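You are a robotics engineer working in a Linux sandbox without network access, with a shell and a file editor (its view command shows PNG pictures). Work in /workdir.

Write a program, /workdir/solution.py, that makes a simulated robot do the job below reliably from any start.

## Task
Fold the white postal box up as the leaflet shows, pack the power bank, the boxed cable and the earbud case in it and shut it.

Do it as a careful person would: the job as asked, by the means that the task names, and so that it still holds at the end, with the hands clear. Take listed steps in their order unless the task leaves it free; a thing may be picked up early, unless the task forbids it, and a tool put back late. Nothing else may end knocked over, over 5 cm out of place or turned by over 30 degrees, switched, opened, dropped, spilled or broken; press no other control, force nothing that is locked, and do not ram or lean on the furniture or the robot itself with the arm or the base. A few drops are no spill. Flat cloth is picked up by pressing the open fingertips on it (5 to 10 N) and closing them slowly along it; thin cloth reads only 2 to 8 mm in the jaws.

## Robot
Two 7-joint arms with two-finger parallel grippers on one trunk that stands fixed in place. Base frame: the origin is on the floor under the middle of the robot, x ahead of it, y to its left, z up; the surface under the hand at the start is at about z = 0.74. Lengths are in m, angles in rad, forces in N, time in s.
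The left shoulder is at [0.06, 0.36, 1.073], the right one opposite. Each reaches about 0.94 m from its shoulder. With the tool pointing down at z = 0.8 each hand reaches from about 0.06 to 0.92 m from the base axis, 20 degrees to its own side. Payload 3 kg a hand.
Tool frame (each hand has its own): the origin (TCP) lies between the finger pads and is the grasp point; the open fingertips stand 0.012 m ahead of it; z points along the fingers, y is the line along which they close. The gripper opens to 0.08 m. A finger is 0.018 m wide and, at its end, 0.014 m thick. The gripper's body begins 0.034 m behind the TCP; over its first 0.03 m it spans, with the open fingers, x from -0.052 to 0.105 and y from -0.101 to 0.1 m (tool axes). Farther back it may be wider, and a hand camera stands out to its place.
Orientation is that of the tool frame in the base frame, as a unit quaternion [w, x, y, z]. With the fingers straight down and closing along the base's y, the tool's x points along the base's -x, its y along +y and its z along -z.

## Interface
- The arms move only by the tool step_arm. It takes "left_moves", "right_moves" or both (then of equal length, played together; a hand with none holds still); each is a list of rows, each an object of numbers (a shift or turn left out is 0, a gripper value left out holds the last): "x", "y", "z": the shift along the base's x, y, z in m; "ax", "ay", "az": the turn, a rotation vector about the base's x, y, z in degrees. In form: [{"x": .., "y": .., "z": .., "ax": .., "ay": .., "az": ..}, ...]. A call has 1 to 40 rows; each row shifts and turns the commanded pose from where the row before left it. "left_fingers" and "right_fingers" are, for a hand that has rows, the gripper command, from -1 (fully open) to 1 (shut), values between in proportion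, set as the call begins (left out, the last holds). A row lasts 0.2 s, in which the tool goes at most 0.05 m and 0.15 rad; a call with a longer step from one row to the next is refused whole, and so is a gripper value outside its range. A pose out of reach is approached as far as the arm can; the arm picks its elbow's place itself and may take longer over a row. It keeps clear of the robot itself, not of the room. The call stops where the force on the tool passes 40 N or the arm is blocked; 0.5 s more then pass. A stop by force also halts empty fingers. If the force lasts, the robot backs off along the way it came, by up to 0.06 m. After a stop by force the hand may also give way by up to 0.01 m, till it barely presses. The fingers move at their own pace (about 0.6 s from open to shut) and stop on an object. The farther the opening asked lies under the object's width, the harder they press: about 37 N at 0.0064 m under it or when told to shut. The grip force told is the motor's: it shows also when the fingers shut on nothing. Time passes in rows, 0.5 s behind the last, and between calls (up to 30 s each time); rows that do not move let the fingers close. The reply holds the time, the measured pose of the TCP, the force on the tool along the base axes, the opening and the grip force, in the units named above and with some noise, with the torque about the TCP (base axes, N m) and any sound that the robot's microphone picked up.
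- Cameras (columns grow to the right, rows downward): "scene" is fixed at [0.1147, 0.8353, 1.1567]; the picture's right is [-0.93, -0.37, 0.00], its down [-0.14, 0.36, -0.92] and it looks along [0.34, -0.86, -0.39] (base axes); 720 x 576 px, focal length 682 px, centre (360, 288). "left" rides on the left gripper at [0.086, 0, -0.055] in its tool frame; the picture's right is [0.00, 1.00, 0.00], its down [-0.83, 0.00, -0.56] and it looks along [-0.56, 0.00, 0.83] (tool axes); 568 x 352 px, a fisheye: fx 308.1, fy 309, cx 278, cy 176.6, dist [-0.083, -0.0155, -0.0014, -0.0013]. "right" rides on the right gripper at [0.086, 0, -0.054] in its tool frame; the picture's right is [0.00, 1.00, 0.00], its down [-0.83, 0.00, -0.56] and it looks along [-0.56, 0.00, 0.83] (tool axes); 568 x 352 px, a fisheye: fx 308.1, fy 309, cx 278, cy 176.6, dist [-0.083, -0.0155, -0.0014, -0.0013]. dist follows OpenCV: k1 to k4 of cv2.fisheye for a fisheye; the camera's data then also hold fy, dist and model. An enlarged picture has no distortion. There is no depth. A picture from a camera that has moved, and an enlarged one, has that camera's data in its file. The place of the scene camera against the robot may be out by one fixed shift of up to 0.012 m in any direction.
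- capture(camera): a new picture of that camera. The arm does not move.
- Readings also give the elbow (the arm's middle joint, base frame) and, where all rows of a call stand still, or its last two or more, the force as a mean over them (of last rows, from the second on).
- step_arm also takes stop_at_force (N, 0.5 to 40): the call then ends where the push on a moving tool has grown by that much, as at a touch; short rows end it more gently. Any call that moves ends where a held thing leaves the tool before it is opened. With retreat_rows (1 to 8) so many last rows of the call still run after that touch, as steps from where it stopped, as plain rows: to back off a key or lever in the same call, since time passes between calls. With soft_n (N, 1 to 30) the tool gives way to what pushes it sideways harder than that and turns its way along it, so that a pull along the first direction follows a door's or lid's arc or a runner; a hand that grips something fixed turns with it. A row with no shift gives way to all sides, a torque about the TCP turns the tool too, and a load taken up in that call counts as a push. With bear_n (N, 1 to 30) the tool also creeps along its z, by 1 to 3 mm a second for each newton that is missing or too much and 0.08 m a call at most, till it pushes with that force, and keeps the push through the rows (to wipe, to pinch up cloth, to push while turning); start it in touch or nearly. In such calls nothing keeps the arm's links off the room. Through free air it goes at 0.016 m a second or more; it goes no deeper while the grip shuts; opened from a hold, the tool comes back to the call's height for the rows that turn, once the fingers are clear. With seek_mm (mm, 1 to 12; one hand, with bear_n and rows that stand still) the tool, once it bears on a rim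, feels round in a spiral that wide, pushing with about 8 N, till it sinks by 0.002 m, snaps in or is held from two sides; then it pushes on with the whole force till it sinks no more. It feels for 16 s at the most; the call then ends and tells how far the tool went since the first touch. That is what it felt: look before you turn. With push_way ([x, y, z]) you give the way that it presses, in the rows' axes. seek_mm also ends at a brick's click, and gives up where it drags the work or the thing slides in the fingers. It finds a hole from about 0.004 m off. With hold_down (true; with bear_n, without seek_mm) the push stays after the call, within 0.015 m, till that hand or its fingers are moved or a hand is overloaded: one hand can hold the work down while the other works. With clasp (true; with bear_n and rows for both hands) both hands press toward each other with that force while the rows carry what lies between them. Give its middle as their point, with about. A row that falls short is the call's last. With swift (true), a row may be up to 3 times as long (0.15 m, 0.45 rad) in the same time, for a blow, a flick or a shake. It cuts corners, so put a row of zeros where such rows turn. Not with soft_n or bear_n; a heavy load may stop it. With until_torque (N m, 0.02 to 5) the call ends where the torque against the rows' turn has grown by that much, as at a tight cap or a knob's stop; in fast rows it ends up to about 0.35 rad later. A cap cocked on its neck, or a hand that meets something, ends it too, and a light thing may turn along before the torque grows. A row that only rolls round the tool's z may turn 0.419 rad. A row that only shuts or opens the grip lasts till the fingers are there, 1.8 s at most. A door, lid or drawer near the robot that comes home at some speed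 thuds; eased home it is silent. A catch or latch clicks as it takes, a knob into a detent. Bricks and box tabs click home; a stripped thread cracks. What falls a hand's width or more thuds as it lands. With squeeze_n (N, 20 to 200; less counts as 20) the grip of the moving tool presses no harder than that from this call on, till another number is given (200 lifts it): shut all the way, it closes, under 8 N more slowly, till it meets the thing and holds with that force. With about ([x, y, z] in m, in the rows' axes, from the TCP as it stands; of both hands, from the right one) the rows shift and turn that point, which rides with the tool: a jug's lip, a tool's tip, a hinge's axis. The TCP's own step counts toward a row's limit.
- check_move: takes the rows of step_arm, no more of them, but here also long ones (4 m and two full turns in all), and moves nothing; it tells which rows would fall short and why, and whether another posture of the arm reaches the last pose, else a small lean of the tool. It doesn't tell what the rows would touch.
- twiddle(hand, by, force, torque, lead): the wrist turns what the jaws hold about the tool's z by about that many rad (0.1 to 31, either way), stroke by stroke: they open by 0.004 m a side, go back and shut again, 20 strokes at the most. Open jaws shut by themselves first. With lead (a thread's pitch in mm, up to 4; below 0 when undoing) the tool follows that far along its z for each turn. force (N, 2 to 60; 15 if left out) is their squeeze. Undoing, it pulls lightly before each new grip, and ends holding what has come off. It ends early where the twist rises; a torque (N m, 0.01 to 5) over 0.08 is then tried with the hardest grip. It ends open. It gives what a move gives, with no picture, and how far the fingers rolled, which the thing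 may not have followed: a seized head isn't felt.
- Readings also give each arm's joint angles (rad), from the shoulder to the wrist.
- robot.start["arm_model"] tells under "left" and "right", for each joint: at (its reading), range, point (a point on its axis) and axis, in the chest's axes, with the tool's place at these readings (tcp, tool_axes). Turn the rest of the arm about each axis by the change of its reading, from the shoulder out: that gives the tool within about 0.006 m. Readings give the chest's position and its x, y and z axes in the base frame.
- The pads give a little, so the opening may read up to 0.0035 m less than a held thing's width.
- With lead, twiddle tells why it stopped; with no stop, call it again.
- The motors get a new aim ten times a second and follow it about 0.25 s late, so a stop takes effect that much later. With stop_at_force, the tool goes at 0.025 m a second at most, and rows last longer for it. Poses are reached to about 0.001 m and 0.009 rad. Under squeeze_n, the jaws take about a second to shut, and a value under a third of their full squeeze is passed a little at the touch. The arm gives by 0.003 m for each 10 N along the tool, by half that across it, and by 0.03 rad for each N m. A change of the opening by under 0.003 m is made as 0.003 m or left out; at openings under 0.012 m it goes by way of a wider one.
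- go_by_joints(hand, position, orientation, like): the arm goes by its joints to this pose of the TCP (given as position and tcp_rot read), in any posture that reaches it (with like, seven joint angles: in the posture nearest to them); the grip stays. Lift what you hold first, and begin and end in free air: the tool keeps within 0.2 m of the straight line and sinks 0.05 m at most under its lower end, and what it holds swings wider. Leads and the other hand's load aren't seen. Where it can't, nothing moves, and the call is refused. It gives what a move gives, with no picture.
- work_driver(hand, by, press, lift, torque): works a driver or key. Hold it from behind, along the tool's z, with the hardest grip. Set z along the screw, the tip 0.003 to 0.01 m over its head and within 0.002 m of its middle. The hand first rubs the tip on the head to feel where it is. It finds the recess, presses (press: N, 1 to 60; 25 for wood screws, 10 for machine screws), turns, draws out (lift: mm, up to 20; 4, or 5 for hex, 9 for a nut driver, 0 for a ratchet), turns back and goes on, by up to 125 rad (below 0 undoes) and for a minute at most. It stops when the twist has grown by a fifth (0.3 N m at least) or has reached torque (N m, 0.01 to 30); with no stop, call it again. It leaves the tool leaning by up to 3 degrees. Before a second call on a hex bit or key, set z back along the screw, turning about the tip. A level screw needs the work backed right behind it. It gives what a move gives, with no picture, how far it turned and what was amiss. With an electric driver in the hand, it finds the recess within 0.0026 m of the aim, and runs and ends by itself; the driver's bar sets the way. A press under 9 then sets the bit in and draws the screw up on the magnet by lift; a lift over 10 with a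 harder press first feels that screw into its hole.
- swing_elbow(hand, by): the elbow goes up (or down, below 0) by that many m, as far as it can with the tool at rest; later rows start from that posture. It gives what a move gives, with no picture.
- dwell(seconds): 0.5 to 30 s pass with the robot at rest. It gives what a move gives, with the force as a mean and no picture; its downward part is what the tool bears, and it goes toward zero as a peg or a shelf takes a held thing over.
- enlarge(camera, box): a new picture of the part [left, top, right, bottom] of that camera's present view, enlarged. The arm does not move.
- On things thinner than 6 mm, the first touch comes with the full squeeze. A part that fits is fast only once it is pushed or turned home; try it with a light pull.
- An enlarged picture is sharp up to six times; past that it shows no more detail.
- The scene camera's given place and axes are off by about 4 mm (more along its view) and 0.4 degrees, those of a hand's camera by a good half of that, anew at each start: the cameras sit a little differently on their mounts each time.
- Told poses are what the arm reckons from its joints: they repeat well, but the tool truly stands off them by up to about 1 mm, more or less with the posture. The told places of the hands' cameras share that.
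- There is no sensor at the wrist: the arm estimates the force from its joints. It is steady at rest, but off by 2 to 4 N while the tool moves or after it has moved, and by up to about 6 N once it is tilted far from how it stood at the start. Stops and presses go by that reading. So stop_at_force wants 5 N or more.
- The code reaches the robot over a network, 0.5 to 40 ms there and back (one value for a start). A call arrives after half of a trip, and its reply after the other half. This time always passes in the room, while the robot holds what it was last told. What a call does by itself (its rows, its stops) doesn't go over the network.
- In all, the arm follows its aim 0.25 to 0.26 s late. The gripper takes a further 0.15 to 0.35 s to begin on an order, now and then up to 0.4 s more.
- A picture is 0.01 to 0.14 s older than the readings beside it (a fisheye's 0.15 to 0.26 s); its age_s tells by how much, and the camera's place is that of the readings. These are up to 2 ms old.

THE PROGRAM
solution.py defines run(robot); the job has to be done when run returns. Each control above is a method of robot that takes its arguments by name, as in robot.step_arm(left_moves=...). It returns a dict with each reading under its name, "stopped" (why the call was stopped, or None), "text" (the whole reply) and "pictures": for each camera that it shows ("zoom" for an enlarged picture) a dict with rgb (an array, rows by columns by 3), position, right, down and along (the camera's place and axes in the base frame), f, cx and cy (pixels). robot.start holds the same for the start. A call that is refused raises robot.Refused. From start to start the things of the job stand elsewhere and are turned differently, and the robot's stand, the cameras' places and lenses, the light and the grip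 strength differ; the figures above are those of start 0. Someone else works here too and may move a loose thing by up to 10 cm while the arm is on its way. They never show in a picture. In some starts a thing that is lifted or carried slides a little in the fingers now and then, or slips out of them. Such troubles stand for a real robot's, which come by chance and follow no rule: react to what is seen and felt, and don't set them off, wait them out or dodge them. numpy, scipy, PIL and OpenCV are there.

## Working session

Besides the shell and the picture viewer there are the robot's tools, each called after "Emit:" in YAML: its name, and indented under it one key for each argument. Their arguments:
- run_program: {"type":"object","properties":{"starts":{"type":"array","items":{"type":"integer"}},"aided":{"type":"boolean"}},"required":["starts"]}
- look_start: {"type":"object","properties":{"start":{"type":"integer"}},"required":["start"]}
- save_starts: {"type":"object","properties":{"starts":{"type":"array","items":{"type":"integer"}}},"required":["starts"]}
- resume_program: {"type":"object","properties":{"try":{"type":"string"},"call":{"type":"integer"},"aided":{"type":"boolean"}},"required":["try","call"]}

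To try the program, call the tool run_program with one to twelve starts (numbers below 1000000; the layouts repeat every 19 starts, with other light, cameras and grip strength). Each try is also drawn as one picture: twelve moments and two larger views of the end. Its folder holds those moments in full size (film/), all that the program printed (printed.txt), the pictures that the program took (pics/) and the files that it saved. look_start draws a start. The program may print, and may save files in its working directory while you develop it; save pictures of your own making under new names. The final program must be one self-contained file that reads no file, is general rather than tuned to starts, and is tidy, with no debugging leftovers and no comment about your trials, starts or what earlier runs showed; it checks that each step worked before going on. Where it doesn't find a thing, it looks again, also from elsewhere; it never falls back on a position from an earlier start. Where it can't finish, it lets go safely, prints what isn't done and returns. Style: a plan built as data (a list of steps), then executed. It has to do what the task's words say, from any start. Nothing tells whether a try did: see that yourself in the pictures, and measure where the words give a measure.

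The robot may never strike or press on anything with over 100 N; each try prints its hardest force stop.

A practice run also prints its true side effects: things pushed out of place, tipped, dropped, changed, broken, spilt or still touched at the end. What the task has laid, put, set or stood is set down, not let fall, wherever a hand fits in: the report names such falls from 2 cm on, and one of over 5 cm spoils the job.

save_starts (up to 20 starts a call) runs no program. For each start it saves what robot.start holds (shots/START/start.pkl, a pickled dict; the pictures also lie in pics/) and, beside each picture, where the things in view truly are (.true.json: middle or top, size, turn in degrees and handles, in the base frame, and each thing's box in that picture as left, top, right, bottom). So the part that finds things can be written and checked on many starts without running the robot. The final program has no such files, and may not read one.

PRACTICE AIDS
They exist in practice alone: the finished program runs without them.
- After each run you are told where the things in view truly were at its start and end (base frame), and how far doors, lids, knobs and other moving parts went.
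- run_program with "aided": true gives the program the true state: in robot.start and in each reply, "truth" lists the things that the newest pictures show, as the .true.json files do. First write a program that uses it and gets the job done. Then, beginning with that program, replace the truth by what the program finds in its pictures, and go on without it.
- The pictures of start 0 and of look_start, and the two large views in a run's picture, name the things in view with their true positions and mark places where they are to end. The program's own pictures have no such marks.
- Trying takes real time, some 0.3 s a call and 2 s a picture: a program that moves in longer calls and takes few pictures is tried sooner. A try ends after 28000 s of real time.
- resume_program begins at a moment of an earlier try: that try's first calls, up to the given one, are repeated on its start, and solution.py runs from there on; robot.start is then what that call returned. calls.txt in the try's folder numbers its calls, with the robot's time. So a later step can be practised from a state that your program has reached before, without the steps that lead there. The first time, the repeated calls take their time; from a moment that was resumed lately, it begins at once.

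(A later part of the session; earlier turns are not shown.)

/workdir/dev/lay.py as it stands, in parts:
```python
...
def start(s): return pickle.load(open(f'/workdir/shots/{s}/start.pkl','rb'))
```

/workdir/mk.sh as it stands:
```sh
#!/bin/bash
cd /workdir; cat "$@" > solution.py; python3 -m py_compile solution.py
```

View /workdir/pics/t.png

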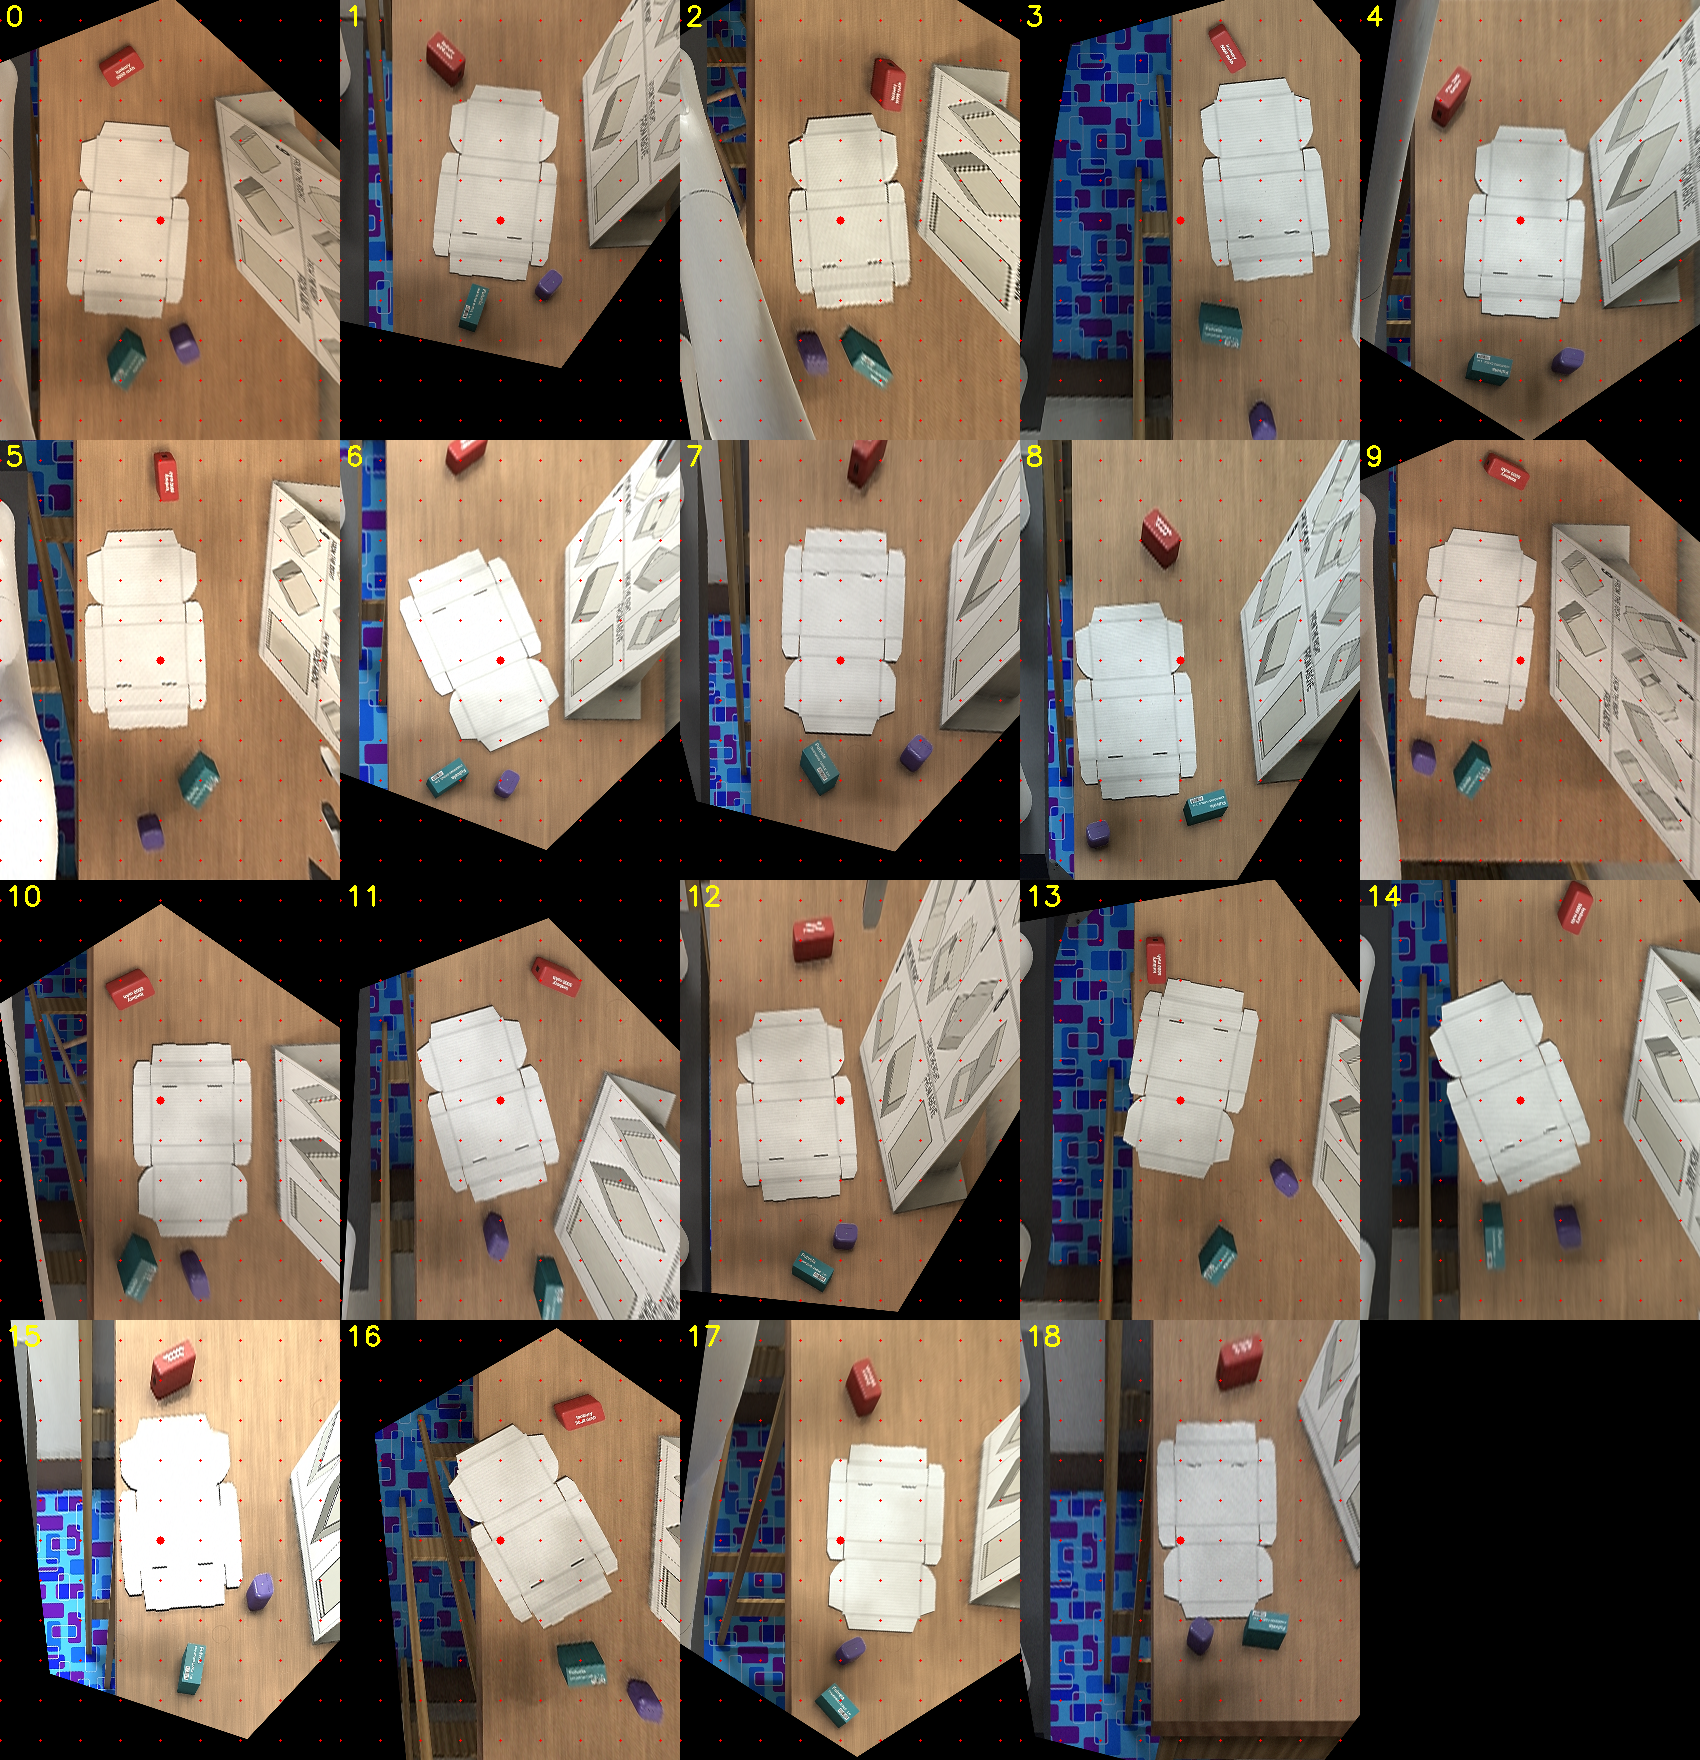

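```bash
cd /workdir/dev; cat > core.py <<'E'
"""Fold the postal box, pack the three things in it and shut it."""
import cv2
import numpy as np
from scipy.spatial.transform import Rotation

HANDS = ("left", "right")
TABLE_Z = 0.74
DOWN = np.diag([-1.0, 1.0, -1.0])


def sin(degrees):
    return np.sin(np.radians(degrees))


def cos(degrees):
    return np.cos(np.radians(degrees))


def turn(axis, degrees):
    return Rotation.from_euler(axis, degrees, degrees=True).as_matrix()


def steps(first, last, most):
    """Values from first to last, both included, at most `most` apart."""
    return np.linspace(first, last, int(np.ceil(abs(last - first) / most)) + 1)


class Failed(Exception):
    """A step did not do what it should."""


# ---------------------------------------------------------------- moving the arms

class Arms:
    """Turns lists of poses (place in m, rotation matrix) into rows for step_arm."""

    def __init__(self, robot):
        self.robot = robot
        self.last = robot.start
        self.aim = {hand: self.pose(hand) for hand in HANDS}

    def pose(self, hand):
        w, x, y, z = self.last[hand + "_tcp_rot"]
        return np.array(self.last[hand + "_position"]), Rotation.from_quat([x, y, z, w]).as_matrix()

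    def force(self, hand):
        return np.array(self.last[hand + "_force"])

    def opening(self, hand):
        return 1000 * self.last[hand + "_opening"]

    def rows(self, hand, poses, pace, spin):
        """The poses passed row by row, no more than `pace` mm and `spin` degrees apart."""
        out, (p, r) = [], self.aim[hand]
        for q, s in poses:
            w = Rotation.from_matrix(s @ r.T).as_rotvec()
            n = int(np.ceil(max(1e-6, 1000 * np.linalg.norm(q - p) / pace, np.degrees(np.linalg.norm(w)) / spin)))
            out += [(p + (q - p) * k / n, Rotation.from_rotvec(w * k / n).as_matrix() @ r) for k in range(1, n + 1)]
            p, r = q, s
        return out

    def deltas(self, hand, path):
        out, (p, r) = [], self.aim[hand]
        for q, s in path:
            w = Rotation.from_matrix(s @ r.T).as_rotvec(degrees=True)
            out.append(dict(zip(("x", "y", "z", "ax", "ay", "az"), map(float, (*(q - p), *w)))))
            p, r = q, s
        return out

    def move(self, goals, pace=40, spin=8, jaws=None, rest=0, **options):
        """Takes each hand of `goals` through its poses; `jaws` gives openings in mm."""
        paths = {hand: self.rows(hand, poses or [self.aim[hand]], pace, spin) for hand, poses in goals.items()}
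        length = max(map(len, paths.values())) + rest
        paths = {hand: path + [path[-1]] * (length - len(path)) for hand, path in paths.items()}
        for hand, width in (jaws or {}).items():
            options[hand + "_fingers"] = float(1 - width / 40)
        for i in range(0, length, 40):
            moves = {hand + "_moves": self.deltas(hand, path[i:i + 40]) for hand, path in paths.items()}
            self.last = self.robot.step_arm(**moves, **options)
            if self.last["stopped"]:
                self.aim.update({hand: self.pose(hand) for hand in paths})
                raise Failed("the arm stopped: %s" % self.last["stopped"])
            self.aim.update({hand: path[i:i + 40][-1] for hand, path in paths.items()})

    def grip(self, hand, width, **options):
        self.move({hand: []}, jaws={hand: width}, **options)

    def wait(self, seconds):
        self.last = self.robot.dwell(seconds=seconds)


class Frame:
    """The box's own axes, in mm: origin on the table under the middle of its floor, x away from
    the robot, y toward the lid. With the lid on the robot's right they are a mirror image, and
    the two arms swap their parts."""

    def __init__(self, x, y, yaw, table=TABLE_Z):
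        self.x, self.y, self.yaw, self.table = x, y, yaw, table
        self.mirror = 1 if cos(yaw) > 0 else -1
        self.origin = np.array([x, y, table])
        self.axes = turn("z", yaw) @ np.diag([self.mirror, 1, 1])
        self.lid_hand, self.front_hand = HANDS[::self.mirror]

    def world(self, point):
        return self.origin + np.asarray(point, float) @ self.axes.T / 1000

    def local(self, point):
        return 1000 * (np.asarray(point, float) - self.origin) @ self.axes

    def pose(self, point, attitude, part=(0, 0, 12)):
        """The tool's pose that puts `part` of it (tool axes, mm) at `point`."""
        place = np.asarray(point, float) - attitude @ np.asarray(part, float)
        return self.world(place), self.axes @ attitude @ np.diag([1, self.mirror, 1])

    def part_at(self, pose, part=(0, 0, 12)):
        return self.local(pose[0]) + self.axes.T @ pose[1] @ np.diag([1, self.mirror, 1]) @ np.asarray(part, float)


def attitude(yaw, lean_x=0.0, lean_y=0.0):
    """Fingers down, the camera toward -x turned by yaw, the wrist leaning toward +x and +y."""
    return turn("y", lean_x) @ turn("x", -lean_y) @ turn("z", yaw) @ DOWN
E
cat > dbg.py <<'E'

# ---- debugging helpers
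np.set_printoptions(precision=1, suppress=True, linewidth=200)
PIV={'inner wall':(0,-.1285),'wall top':(0,-.1216),'front wall':(0,-.0766),'right front ear':(.1247,-.0731),'left front ear':(-.1247,-.0731),'right lid wing':(.097,.1933),'left lid wing':(-.097,.1933),'right back ear':(.1247,.0731),'left back ear':(-.1247,.0731),'right side':(.1016,0),'left side':(-.1016,0),'lid':(0,.1216),'lid flap':(0,.2646),'back wall':(0,.0766)}
def true_frame(th):
    A=[(0,0)];Bq=[th['white postal box']['centre'][:2]]
    for k,v in PIV.items():
        t=th.get('white postal box '+k)
        if t and t['pivot'][2]<0.7435: A.append(v);Bq.append(t['pivot'][:2])
    if len(A)<4: return Frame(*Bq[0],th['white postal box']['yaw'])
    A=np.array(A);Bq=np.array(Bq);a=A-A.mean(0);b=Bq-Bq.mean(0)
    yaw=np.degrees(np.arctan2((a[:,0]*b[:,1]-a[:,1]*b[:,0]).sum(),(a*b).sum()))
    return Frame(*(Bq.mean(0)-turn('z',yaw)[:2,:2]@A.mean(0)),yaw)
def peek(job,tag='',cams=('scene',)):
    T={}
    for c in cams:
        if c=='zoom':
            sc=job.robot.start['pictures']['scene'] if 'scene' in job.robot.start.get('pictures',{}) else job.robot.capture(camera='scene')['pictures']['scene']
            d=job.box.world([0,20,30])-sc['position']; z=d@sc['along']; u,v=sc['cx']+sc['f']*(d@sc['right'])/z, sc['cy']+sc['f']*(d@sc['down'])/z; w=sc['f']*0.2/z
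            r=job.robot.enlarge(camera='scene',box=[max(0,int(u-w)),max(0,int(v-w*.8)),min(720,int(u+w)),min(576,int(v+w*.8))])
        else: r=job.robot.capture(camera=c)
        for t in r.get('truth',[]): T[t['name']]=t
    bx=T.get('white postal box')
    ab=lambda k:''.join(w[0] if i<len(k.split())-1 else w[:4] for i,w in enumerate(k.split()))
    print('  ##',tag,'t=%.0f'%job.arms.last['clock'],bx and (job.box.local(bx['centre']),bx['yaw'],bx['tilt']),' '.join('%s=%.0f'%(ab(k[17:]),t['now']) for k,t in T.items() if 'now' in t and abs(t['now'])>1))
    return T
def tell(job,hand,tag='',part=(0,0,12)):
    a=job.arms; print('   ',tag,hand[0],job.box.part_at(a.pose(hand),part),'err',job.box.part_at(a.pose(hand),part)-job.box.part_at(a.aim[hand],part),'F',a.force(hand)@job.box.axes,'o=%.1f'%a.opening(hand),a.last.get('sound',''))
E
cat > fold.py <<'E'

# ---------------------------------------------------------------- the folding moves

HALF = 1.4          # half the card's thickness; the creases lie this high over the table
SAFE = 110          # fingertips travel at this height


class Job:
    def __init__(self, robot):
        self.robot = robot
        self.arms = Arms(robot)
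        self.box = None

    def go(self, hand, points, att, part=(0, 0, 12), **options):
        self.arms.move({hand: [self.box.pose(p, att, part) for p in points]}, **options)

    def rise(self, hand, height=SAFE, **options):
        place, rot = self.arms.aim[hand]
        place = np.array([*place[:2], max(place[2], self.box.table + (height + 12) / 1000)])
        self.arms.move({hand: [(place, rot)]}, **options)

    def hold(self, hand, point, att, force=28):
        x, y, z = point
        self.go(hand, [(x, y, SAFE), (x, y, z + 8)], att, jaws={hand: 80})
        self.go(hand, [(x, y, z - 0.15 * force)], att, pace=4, rest=1)
        for _ in range(3):
            lack = force - self.arms.force(hand)[2]
            if abs(lack) < 3:
                break
            place, rot = self.arms.aim[hand]
            self.arms.move({hand: [(place - [0, 0, 0.00022 * lack], rot)]}, pace=3, rest=1)
        tell(self, hand, 'hold')

    def raise_flap(self, hand, hinge, out, length, att, pad, push, upto, last, radius, dwell):
        """hinge: a point (x, y) of the crease; out: the way the flap lies from it."""
        hinge, out = np.array([*hinge, 0.0]), np.array([*out, 0.0])

        def at(along, up):
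            return hinge + along * out + [0, 0, up]

        def behind(a):
            if a <= 90:
                return at(length * cos(a) + HALF * sin(a) - 3 * cos(a), max(1.0, HALF + length * sin(a) - (length - radius)))
            return at(radius * cos(a) + HALF * sin(a), HALF + radius * sin(a) - HALF * cos(a))

        self.go(hand, [at(length + 8, SAFE), at(length + 8, 8)], att, pad, jaws={hand: 80})
        self.go(hand, [at(length + 6, -1.5)], att, pad, pace=4)
        tell(self, hand, 'down', pad)
        reach = length - 0.4 * push
        self.go(hand, [at(reach, -1.5)], att, pad, pace=3)
        tell(self, hand, 'push', pad)
        self.go(hand, [at(reach * cos(a), reach * sin(a) - 1.5) for a in steps(0, upto, 4)[1:]], att, pad, pace=4)
        tell(self, hand, 'lift', pad)
        self.go(hand, [at(length + 8, reach * sin(upto)), at(length + 8, 1)], att, pad, pace=10)
        self.go(hand, [behind(a) for a in steps(10, last, 7)], att, pad, pace=7)
        tell(self, hand, 'over', pad)
        if dwell:
            self.arms.wait(dwell)
            tell(self, hand, 'held', pad)
        self.go(hand, [behind(a) for a in steps(last, max(10, last * 0.5 - 10), 12)[1:]], att, pad, pace=15)

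    def fold_side(self, side):
        hand = self.box.front_hand
        att = attitude(90, 3 * side, -22)
        self.raise_flap(hand, (101.6 * side, -30), (side, 0), 45, att, (8.5, -40 * side, 12), 16, 36, 152, 37, 9)
        self.rise(hand)

    def fold_ear(self, side, end):
        """end: -1 for a front ear, 1 for a back ear."""
        hand = self.box.front_hand if end < 0 else self.box.lid_hand
        att = attitude(-90 * end, 0, 12 * end)

        def at(inward, outward, z=11):
            return side * (101.6 - inward), end * (73.1 + outward), z

        outer = (-8.5, side * end * 23, 12)
        self.go(hand, [at(-20, 34, SAFE), at(-20, 34)], att, outer, jaws={hand: 46})
        self.go(hand, [at(36 * sin(a), 36 * cos(a)) for a in steps(0, 112, 10)], att, outer, pace=8)
        self.go(hand, [at(33, 20), at(28, 52), at(-14, 52)], att, outer, pace=15)
        peek(self, 'ear1')
        self.go(hand, [at(-14, 30), at(-14, -36)], att, outer, pace=8)
        self.arms.grip(hand, 17)
        self.arms.wait(5)
        tell(self, hand, 'pinch', outer)
        peek(self, 'pinched')
        self.arms.grip(hand, 46)
        self.go(hand, [at(-14, 25)], att, outer, pace=15)
        self.rise(hand)
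E
cat > e4.py <<'E'

def run(robot):
    j=Job(robot); j.box=true_frame({t['name']:t for t in robot.start['truth']}); b=j.box
    print(b.x,b.y,b.yaw)
    j.arms.move({b.front_hand:[b.pose((0,-150,200),attitude(90))],b.lid_hand:[b.pose((0,100,200),attitude(-90))]})
    j.hold(b.lid_hand,(0,42,2.8),attitude(-90))
    for s in (1,-1):
        j.fold_side(s); peek(j,'side')
    for s in (1,-1):
        j.fold_ear(s,-1); peek(j,'ear',('zoom',))
E
cd ..; ./mk.sh dev/core.py dev/dbg.py dev/fold.py dev/e4.py
```

```text
(no output)
```

Emit:
run_program:
  starts: [12]
  aided: true

```text
start 12: the program crashed; ended at 61 s after 26 calls; force stops 1, the hardest at 40 N; side effects: post box is still touched; picture: runs/011_start12/film.png
truly, at the start (base frame, m): white postal box middle [0.404, -0.066, 0.741], turned 4.0 degrees; power bank middle [0.445, 0.389, 0.75], turned 9.0 degrees; white postal box inside top [0.403, -0.065, 0.743], turned 4.0 degrees; boxed cable middle [0.44, -0.433, 0.75], turned -31.0 degrees; earbud case middle [0.521, -0.348, 0.75], turned -4.0 degrees; white postal box inner wall middle [0.415, -0.217, 0.741], turned to 0.0 degrees (shut 90.0, open 0.0); white postal box wall top middle [0.413, -0.191, 0.741], turned to -0.0 degrees (shut 90.0, open 0.0); white postal box front wall middle [0.411, -0.165, 0.741], turned to -0.0 degrees (shut 90.0, open 0.0); white postal box right front ear middle [0.535, -0.159, 0.741], turned to -0.0 degrees (shut 90.0, open 0.0); white postal box left front ear middle [0.287, -0.177, 0.741], turned to -0.0 degrees (shut 90.0, open 0.0); white postal box back wall middle [0.396, 0.033, 0.741], turned to -0.0 degrees (shut 90.0, open 0.0); white postal box lid middle [0.389, 0.126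, 0.741], turned to 0.0 degrees (shut 90.0, open 0.0); white postal box right back ear middle [0.52, 0.041, 0.741], turned to 0.0 degrees (shut 90.0, open 0.0); white postal box right lid wing middle [0.503, 0.138, 0.741], turned to 0.0 degrees (shut 90.0, open 0.0); white postal box left back ear middle [0.273, 0.023, 0.741], turned to 0.0 degrees (shut 90.0, open 0.0); white postal box left lid wing middle [0.275, 0.121, 0.741], turned to 0.0 degrees (shut 90.0, open 0.0)
truly, at the end (base frame, m): white postal box middle [0.404, -0.069, 0.741], turned 4.0 degrees; power bank middle [0.445, 0.389, 0.75], turned 9.0 degrees; white postal box inside top [0.404, -0.067, 0.743], turned 4.0 degrees; boxed cable middle [0.44, -0.433, 0.75], turned -31.0 degrees; earbud case middle [0.521, -0.348, 0.75], turned -4.0 degrees; white postal box back wall middle [0.398, 0.03, 0.742], turned to 0.0 degrees (shut 90.0, open 0.0); white postal box right side middle [0.528, -0.061, 0.742], turned to 1.7 degrees (shut 90.0, open 0.0); white postal box left side middle [0.28, -0.077, 0.742], turned to 0.0 degrees (shut 90.0, open 0.0); white postal box right back ear middle [0.521, 0.037, 0.742], turned to 0.0 degrees (shut 90.0, open 0.0); white postal box left back ear middle [0.274, 0.022, 0.742], turned to 0.0 degrees (shut 90.0, open 0.0); white postal box front wall middle [0.41, -0.168, 0.742], turned to 0.0 degrees (shut 90.0, open 0.0); white postal box lid middle [0.392, 0.124, 0.741], turned to -0.0 degrees (shut 90.0, open 0.0); box leaflet middle [0.721, -0.052, 0.873], turned -75.0 degrees; white postal box wall top middle [0.412, -0.194, 0.742], turned to -0.0 degrees (shut 90.0, open 0.0); white postal box right front ear middle [0.534, -0.163, 0.742], turned to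 0.0 degrees (shut 90.0, open 0.0); white postal box left front ear middle [0.287, -0.178, 0.742], turned to 0.0 degrees (shut 90.0, open 0.0)
truly, parts that move: white postal box inner wall turns from 90 (shut) to 0 (open) degrees: 0 at the start, 0 to 0 on the way, -0 at the end; white postal box wall top turns from 90 (shut) to 0 (open) degrees: -0 at the start, -0 to -0 on the way, -0 at the end; white postal box front wall turns from 90 (shut) to 0 (open) degrees: -0 at the start, -0 to -0 on the way, 0 at the end; white postal box right front ear turns from 90 (shut) to 0 (open) degrees: -0 at the start, -0 to -0 on the way, 0 at the end; white postal box left front ear turns from 90 (shut) to 0 (open) degrees: -0 at the start, -0 to -0 on the way, 0 at the end; white postal box back wall turns from 90 (shut) to 0 (open) degrees: -0 at the start, -0 to -0 on the way, 0 at the end; white postal box lid turns from 90 (shut) to 0 (open) degrees: 0 at the start, 0 to 0 on the way, -0 at the end; white postal box right back ear turns from 90 (shut) to 0 (open) degrees: 0 at the start, 0 to 0 on the way, 0 at the end
0.4036597933635299 -0.06653381529880373 4.203281334518266
    hold l [ 0.2 41.3  4.2] err [ 0.2 -0.7  9.4] F [-5.3  8.9 26.9] o=80.0 
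    down r [152.7 -29.8   0.7] err [0.1 0.2 2.2] F [-1.8  0.3  4.9] o=79.6 
    push r [145.  -32.    0.4] err [ 4.8 -2.   1.9] F [10.7  2.   2. ] o=80.0 
    lift r [142.  -33.4  13.5] err [ 9.2 -3.4 -7.7] F [11.3 -3.2 -2.1] o=80.0 
    over r [136.8 -31.1  15.8] err [67.2 -1.1 -4.2] F [-0.9  1.8 -1.4] o=80.0 
    held r [137.  -31.   15.6] err [67.4 -1.  -4.4] F [-0.8  1.9 -1.6] o=80.0 
  ## side t=33 (array([ 0.2, -2.5,  1. ]), 4.0, 0) rside=2
    down r [  6.3 -30.7  96.2] err [158.9  -0.7  97.7] F [-1.9  1.4 -1.5] o=80.0 
    push r [ 18.2 -30.3  96.2] err [158.4  -0.3  97.7] F [-2.4 -0.1 -2.6] o=80.0 
    lift r [ 25.9 -30.6 118.9] err [158.8  -0.6  97.7] F [-1.7  0.3 -2.2] o=80.0 
    over r [ 89.7 -30.8 117.6] err [159.3  -0.8  97.6] F [-1.9  2.3 -0.8] o=80.0 
    held r [ 89.5 -30.6 117.7] err [159.1  -0.6  97.7] F [-1.8  2.1 -0.8] o=80.0 
  ## side t=58 (array([ 0.2, -2.5,  1. ]), 4.0, 0) rside=2
Traceback (most recent call last):
  File "solution.py", line 247, in run
    j.fold_ear(s,-1); peek(j,'ear',('zoom',))
    ~~~~~~~~~~^^^^^^
  File "solution.py", line 226, in fold_ear
    self.go(hand, [at(-20, 34, SAFE), at(-20, 34)], att, outer, jaws={hand: 46})
    ~~~~~~~^^^^^^^^^^^^^^^^^^^^^^^^^^^^^^^^^^^^^^^^^^^^^^^^^^^^^^^^^^^^^^^^^^^^^
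  File "solution.py", line 164, in go
    self.arms.move({hand: [self.box.pose(p, att, part) for p in points]}, **options)
    ~~~~~~~~~~~~~~^^^^^^^^^^^^^^^^^^^^^^^^^^^^^^^^^^^^^^^^^^^^^^^^^^^^^^^^^^^^^^^^^^
  File "solution.py", line 82, in move
    raise Failed("the arm stopped: %s" % self.last["stopped"])
<run_path>.Failed: the arm stopped: stopped in row 9 (right hand): the force on the tool passed its limit at 40 N (the readings are from after the stop); the commanded pose is now the measured one
```

```bash
cd /workdir/dev; cat runs 2>/dev/null; cat ../runs/011_start12/calls.txt | head -12; cat > e5.py <<'E'

def run(robot):
    j=Job(robot); j.box=Frame(0.40366,-0.06653,4.203); b=j.box
    print(robot.start['text'][:900])
    print([k for k in robot.start])
    a=j.arms
    hand='right'
    for lean in (-22,-30,-40):
      for y in (-30,-50,-70):
        att=attitude(90,3,lean); pad=(8.5,-40,12)
        path=a.rows(hand,[b.pose((150,y,30),att,pad),b.pose((70,y,25),att,pad)],10,8)
        r=robot.check_move(right_moves=a.deltas(hand,path))
        print(lean,y,len(path),r['text'][:300])
    print(r.keys())
E
cd ..; ./mk.sh dev/core.py dev/dbg.py dev/fold.py dev/e5.py
```

```text
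1 3.0 s step_arm
2 4.7 s step_arm
3 6.2 s step_arm
4 7.1 s step_arm
5 8.0 s step_arm
6 10.1 s step_arm
7 11.2 s step_arm
8 13.3 s step_arm
9 16.2 s step_arm
10 18.0 s step_arm
11 20.1 s step_arm
12 29.6 s dwell
```

Emit:
resume_program:
  try: "011_start12"
  call: 8

```text
start 12: the program ran to its end; ended at 13 s after 9 calls; force stops 0; side effects: post box is still touched; post box right side is still touched; picture: runs/012_start12/film.png
truly, at the start (base frame, m): white postal box middle [0.404, -0.066, 0.741], turned 4.0 degrees; power bank middle [0.445, 0.389, 0.75], turned 9.0 degrees; white postal box inside top [0.403, -0.065, 0.743], turned 4.0 degrees; boxed cable middle [0.44, -0.433, 0.75], turned -31.0 degrees; earbud case middle [0.521, -0.348, 0.75], turned -4.0 degrees; white postal box inner wall middle [0.415, -0.217, 0.741], turned to 0.0 degrees (shut 90.0, open 0.0); white postal box wall top middle [0.413, -0.191, 0.741], turned to -0.0 degrees (shut 90.0, open 0.0); white postal box front wall middle [0.411, -0.165, 0.741], turned to -0.0 degrees (shut 90.0, open 0.0); white postal box right front ear middle [0.535, -0.159, 0.741], turned to -0.0 degrees (shut 90.0, open 0.0); white postal box left front ear middle [0.287, -0.177, 0.741], turned to -0.0 degrees (shut 90.0, open 0.0); white postal box back wall middle [0.396, 0.033, 0.741], turned to -0.0 degrees (shut 90.0, open 0.0); white postal box lid middle [0.389, 0.126, 0.741], turned to 0.0 degrees (shut 90.0, open 0.0); white postal box right back ear middle [0.52, 0.041, 0.741], turned to 0.0 degrees (shut 90.0, open 0.0); white postal box right lid wing middle [0.503, 0.138, 0.741], turned to 0.0 degrees (shut 90.0, open 0.0); white postal box left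 back ear middle [0.273, 0.023, 0.741], turned to 0.0 degrees (shut 90.0, open 0.0); white postal box left lid wing middle [0.275, 0.121, 0.741], turned to 0.0 degrees (shut 90.0, open 0.0)
truly, at the end (base frame, m): white postal box middle [0.404, -0.068, 0.741], turned 4.0 degrees; power bank middle [0.445, 0.389, 0.75], turned 9.0 degrees; white postal box inside top [0.403, -0.066, 0.743], turned 4.0 degrees; boxed cable middle [0.44, -0.433, 0.75], turned -31.0 degrees; earbud case middle [0.521, -0.348, 0.75], turned -4.0 degrees; white postal box right side middle [0.527, -0.059, 0.741], turned to -0.0 degrees (shut 90.0, open 0.0); white postal box back wall middle [0.397, 0.031, 0.742], turned to 0.0 degrees (shut 90.0, open 0.0); white postal box right front ear middle [0.534, -0.161, 0.742], turned to 0.0 degrees (shut 90.0, open 0.0); white postal box right back ear middle [0.521, 0.039, 0.742], turned to 0.0 degrees (shut 90.0, open 0.0); white postal box front wall middle [0.41, -0.167, 0.742], turned to 0.0 degrees (shut 90.0, open 0.0); white postal box left side middle [0.28, -0.076, 0.742], turned to 0.0 degrees (shut 90.0, open 0.0); white postal box left back ear middle [0.273, 0.022, 0.742], turned to 0.0 degrees (shut 90.0, open 0.0); white postal box wall top middle [0.412, -0.192, 0.742], turned to -0.0 degrees (shut 90.0, open 0.0); white postal box lid middle [0.39, 0.125, 0.742], turned to -0.0 degrees (shut 90.0, open 0.0); white postal box inner wall middle [0.414, -0.218, 0.742], turned to -0.0 degrees (shut 90.0, open 0.0); white postal box left front ear middle [0.287, -0.178, 0.742], turned to 0.0 degrees (shut 90.0, open 0.0)
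truly, parts that move: white postal box inner wall turns from 90 (shut) to 0 (open) degrees: 0 at the start, 0 to 0 on the way, -0 at the end; white postal box wall top turns from 90 (shut) to 0 (open) degrees: -0 at the start, -0 to -0 on the way, -0 at the end; white postal box front wall turns from 90 (shut) to 0 (open) degrees: -0 at the start, -0 to -0 on the way, 0 at the end; white postal box right front ear turns from 90 (shut) to 0 (open) degrees: -0 at the start, -0 to -0 on the way, 0 at the end; white postal box left front ear turns from 90 (shut) to 0 (open) degrees: -0 at the start, -0 to -0 on the way, 0 at the end; white postal box back wall turns from 90 (shut) to 0 (open) degrees: -0 at the start, -0 to -0 on the way, 0 at the end; white postal box lid turns from 90 (shut) to 0 (open) degrees: 0 at the start, 0 to 0 on the way, -0 at the end; white postal box right back ear turns from 90 (shut) to 0 (open) degrees: 0 at the start, 0 to 0 on the way, 0 at the end
clock: 13.3
left_position: [0.4008, -0.0259, 0.7562]
left_tcp_rot: [0.0, 0.683, 0.731, -0.001]
left_force: [-5.5, 5.7, 25.4]
left_wrist_torque: [-0.1, 0.15, -0.28]
left_opening: 0.08
left_grasp_force: 0.1
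left_joint angles: [0.778, 0.532, 0.056, 2.3, -0.087, 0.309, -0.592]
left_elbow: [0.2211, 0.1941, 1.3031]
right_position: [0.5111, -0.0871, 0.7564]
right_tcp_rot: [-0.118, 0.714, -0.673, -0.152]
right_force: [10.5, 2.8, 2.0]
right_wrist_torque: [-0.26, -0.47, -0.14]
right_opening: 0.08
right_grasp_force: 0.2
right_joint angles: [0.897, 0.597, -0.361, 2.201, 1.276, 0.574, -2.189]
right_elbow: [0.234, -0.1891, 1.2908]
right joints allow a turn about the tool's z of: [4.189, -0.175]
chest position: [-0.0002, 0.0002, 1.0731]
chest axes: [[1.0, 0.0, 0.0002], [0.0, 1.0, -0.0001], [-0.0002, 0.0001, 1.0]]
['stopped', 'text', 'clock', 'left_position', 'left_tcp_rot', 'left_force', 'left_wrist_torque', 'left_opening', 'left_grasp_force', 'left_joint angles', 'left_elbow', 'right_position', 'right_tcp_rot', 'right_force', 'right_wrist_torque', 'right_opening', 'right_grasp_force', 'right_joint angles', 'right_elbow', "right joints allow a turn about the tool's z of", 'chest position', 'chest axes', 'pictures', 'arm_model']
-22 -30 13 right hand would fall short: row 5, 6, 7, 8, 9, 10, 11, 12, 13 (row 5: the arm would meet the other arm; short by 0.004 m and 0.0 rad; another posture of the arm reaches the last pose)
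-22 -50 13 right hand would fall short: row 8, 9, 10, 11, 12, 13 (row 8: the arm would meet the other arm; short by 0.009 m and 0.0 rad; another posture of the arm reaches the last pose)
-22 -70 14 right hand would fall short: row 11, 12, 13, 14 (row 11: the arm would meet the other arm; short by 0.006 m and 0.0 rad; another posture of the arm reaches the last pose)
-30 -30 13 right hand would fall short: row 12, 13 (row 12: the arm would meet the other arm; short by 0.009 m and 0.0 rad; another posture of the arm reaches the last pose)
-30 -50 13 every row is in reach
-30 -70 15 every row is in reach
-40 -30 13 every row is in reach
-40 -50 13 every row is in reach
-40 -70 15 every row is in reach
dict_keys(['stopped', 'text', 'every row is in reach', 'pictures'])
```

```bash
cd /workdir/dev; cat > e5.py <<'E'

import pickle
def run(robot):
    a=Arms(robot); b=Frame(0.45,0.0,0.0,0.90); rng=np.random.default_rng(1); log=[]
    def mv(g,**k):
        q0={h:a.last[h+'_joint angles'] for h in HANDS}; aim0=dict(a.aim)
        try: a.move(g,**k)
        except Failed as e: print(e)
        extra=[k for k in a.last if not k.startswith(('left_','right_','chest','clock','text','stopped','pictures')) and 'joints allow' not in k]
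        log.append(dict(q0=q0,aim0=aim0,goal=g,q={h:a.last[h+'_joint angles'] for h in HANDS},pose={h:a.pose(h) for h in HANDS},extra=extra,F={h:a.force(h) for h in HANDS}))
        if extra:
            if len(log)<8: print(extra,[l for l in a.last['text'].split('\n') if not l.startswith(('left_','right_','chest'))])
            a.aim={h:a.pose(h) if h in g else a.aim[h] for h in HANDS}
    for i in range(26):
        x=rng.uniform(-60,60); y=rng.uniform(-40,40)
        al=attitude(rng.choice([-90,-90,-90,-50,-130,0]),0,rng.choice([0,0,0,10,20]))
        if i%3==2: ar=attitude(0,-rng.uniform(0,20),-rng.uniform(0,35))
        else: ar=attitude(90,rng.choice([3,-3]),-rng.uniform(0,28))
        dx=rng.uniform(-100,100); dz=rng.uniform(0,50)
        mv({'left':[b.pose((x,y+60,0),al)],'right':[b.pose((x+dx,y-200,dz),ar)]},pace=45,spin=8)
        mv({'right':[b.pose((x+dx,y+70,dz),ar)]},pace=14)
        if i<2: mv({'right':[]})
        p,r=a.aim['right']; mv({'right':[(p-[0,0.12,0],r)]},pace=45)
    pickle.dump((robot.start['arm_model'],log),open('log.pkl','wb'))
E
cd ..; ./mk.sh dev/core.py dev/dbg.py dev/fold.py dev/e5.py
```

```text
(no output)
```

Emit:
run_program:
  starts: [18]
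  aided: true

```text
start 18: the program ran to its end; ended at 215 s after 80 calls; force stops 10, the hardest at 53 N; side effects: none; picture: runs/013_start18/film.png
truly, at the start (base frame, m): white postal box middle [0.591, 0.091, 0.741], turned -179.0 degrees; power bank middle [0.639, 0.38, 0.75], turned -163.0 degrees; white postal box inside top [0.591, 0.09, 0.743], turned -179.0 degrees; boxed cable middle [0.703, -0.259, 0.75], turned 172.0 degrees; earbud case middle [0.545, -0.275, 0.75], turned 137.0 degrees; white postal box lid flap middle [0.596, -0.191, 0.741], turned to 0.0 degrees (shut 90.0, open 0.0); white postal box right front ear middle [0.465, 0.191, 0.741], turned to -0.0 degrees (shut 90.0, open 0.0); white postal box front wall middle [0.589, 0.191, 0.741], turned to -0.0 degrees (shut 90.0, open 0.0); white postal box right side middle [0.467, 0.089, 0.741], turned to 0.0 degrees (shut 90.0, open 0.0); white postal box wall top middle [0.589, 0.217, 0.741], turned to -0.0 degrees (shut 90.0, open 0.0); white postal box inner wall middle [0.589, 0.242, 0.741], turned to 0.0 degrees (shut 90.0, open 0.0); white postal box lid middle [0.595, -0.102, 0.741], turned to 0.0 degrees (shut 90.0, open 0.0); white postal box right back ear middle [0.469, -0.009, 0.741], turned to 0.0 degrees (shut 90.0, open 0.0); white postal box left lid wing middle [0.709, -0.103, 0.741], turned to 0.0 degrees (shut 90.0, open 0.0); white postal box right lid wing middle [0.481, -0.107, 0.741], turned to 0.0 degrees (shut 90.0, open 0.0); white postal box back wall middle [0.593, -0.008, 0.741], turned to -0.0 degrees (shut 90.0, open 0.0)
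truly, at the end (base frame, m): white postal box middle [0.591, 0.091, 0.741], turned -179.0 degrees; power bank middle [0.639, 0.38, 0.75], turned -163.0 degrees; white postal box inside top [0.591, 0.09, 0.743], turned -179.0 degrees; boxed cable middle [0.703, -0.259, 0.75], turned 172.0 degrees; earbud case middle [0.545, -0.275, 0.75], turned 137.0 degrees; white postal box right back ear middle [0.469, -0.009, 0.741], turned to 0.0 degrees (shut 90.0, open 0.0); white postal box right side middle [0.467, 0.089, 0.741], turned to 0.0 degrees (shut 90.0, open 0.0); white postal box back wall middle [0.593, -0.008, 0.741], turned to -0.0 degrees (shut 90.0, open 0.0); white postal box right lid wing middle [0.481, -0.107, 0.741], turned to 0.0 degrees (shut 90.0, open 0.0); white postal box right front ear middle [0.465, 0.191, 0.741], turned to -0.0 degrees (shut 90.0, open 0.0); white postal box lid middle [0.595, -0.102, 0.741], turned to 0.0 degrees (shut 90.0, open 0.0); white postal box lid flap middle [0.596, -0.191, 0.741], turned to 0.0 degrees (shut 90.0, open 0.0); white postal box front wall middle [0.589, 0.191, 0.741], turned to -0.0 degrees (shut 90.0, open 0.0); white postal box wall top middle [0.589, 0.217, 0.741], turned to -0.0 degrees (shut 90.0, open 0.0); white postal box left back ear middle [0.717, -0.005, 0.741], turned to 0.0 degrees (shut 90.0, open 0.0); white postal box left side middle [0.715, 0.094, 0.741], turned to 0.0 degrees (shut 90.0, open 0.0)
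truly, parts that move: white postal box lid flap turns from 90 (shut) to 0 (open) degrees: 0 at the start, 0 to 0 on the way, 0 at the end; white postal box right front ear turns from 90 (shut) to 0 (open) degrees: -0 at the start, -0 to -0 on the way, -0 at the end; white postal box front wall turns from 90 (shut) to 0 (open) degrees: -0 at the start, -0 to -0 on the way, -0 at the end; white postal box right side turns from 90 (shut) to 0 (open) degrees: 0 at the start, 0 to 0 on the way, 0 at the end; white postal box wall top turns from 90 (shut) to 0 (open) degrees: -0 at the start, -0 to -0 on the way, -0 at the end; white postal box inner wall turns from 90 (shut) to 0 (open) degrees: 0 at the start, 0 to 0 on the way, 0 at the end; white postal box lid turns from 90 (shut) to 0 (open) degrees: 0 at the start, 0 to 0 on the way, 0 at the end; white postal box right back ear turns from 90 (shut) to 0 (open) degrees: 0 at the start, 0 to 0 on the way, 0 at the end
opped in row 14 (right hand): the force on the tool passed its limit at 49 N (the readings are from after the stop) (hand on the other arm); the commanded pose is now the measured one
['stops so far', 'truth'] ['clock: 17.9', "right joints allow a turn about the tool's z of: [3.491, -3.316]", 'stops so far: 1, the hardest at 49 N', 'stopped in row 14 (right hand): the force on the tool passed its limit at 49 N (the readings are from after the stop) (hand on the other arm); the commanded pose is now the measured one']
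['stops so far', 'truth'] ['clock: 18.6', "right joints allow a turn about the tool's z of: [3.491, -3.316]", 'stops so far: 1, the hardest at 49 N']
the arm stopped: stopped in row 17 (right hand): the force on the tool passed its limit at 48 N (the readings are from after the stop) (hand on the other arm); the commanded pose is now the measured one
the arm stopped: stopped in row 16 (right hand): the force on the tool passed its limit at 53 N (the readings are from after the stop) (hand on the other arm); the commanded pose is now the measured one
the arm stopped: stopped in row 17 (right hand): the force on the tool passed its limit at 50 N (the readings are from after the stop) (hand on the other arm); the commanded pose is now the measured one
the arm stopped: stopped in row 17 (right hand): the force on the tool passed its limit at 52 N (the readings are from after the stop) (hand on the other arm); the commanded pose is now the measured one
the arm stopped: stopped in row 20 (right hand): the force on the tool passed its limit at 43 N (the readings are from after the stop) (hand on the other arm); the commanded pose is now the measured one
the arm stopped: stopped in row 16 (right hand): the force on the tool passed its limit at 53 N (the readings are from after the stop) (hand on the other arm); the commanded pose is now the measured one
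the arm stopped: stopped in row 17 (right hand): the force on the tool passed its limit at 51 N (the readings are from after the stop) (hand on the other arm); the commanded pose is now the measured one
the arm stopped: stopped in row 17 (right hand): the force on the tool passed its limit at 45 N (the readings are from after the stop) (hand on the other arm); the commanded pose is now the measured one
the arm stopped: stopped in row 20 (right hand): the force on the tool passed its limit at 53 N (the readings are from after the stop) (hand on the other arm); the commanded pose is now the measured one
```

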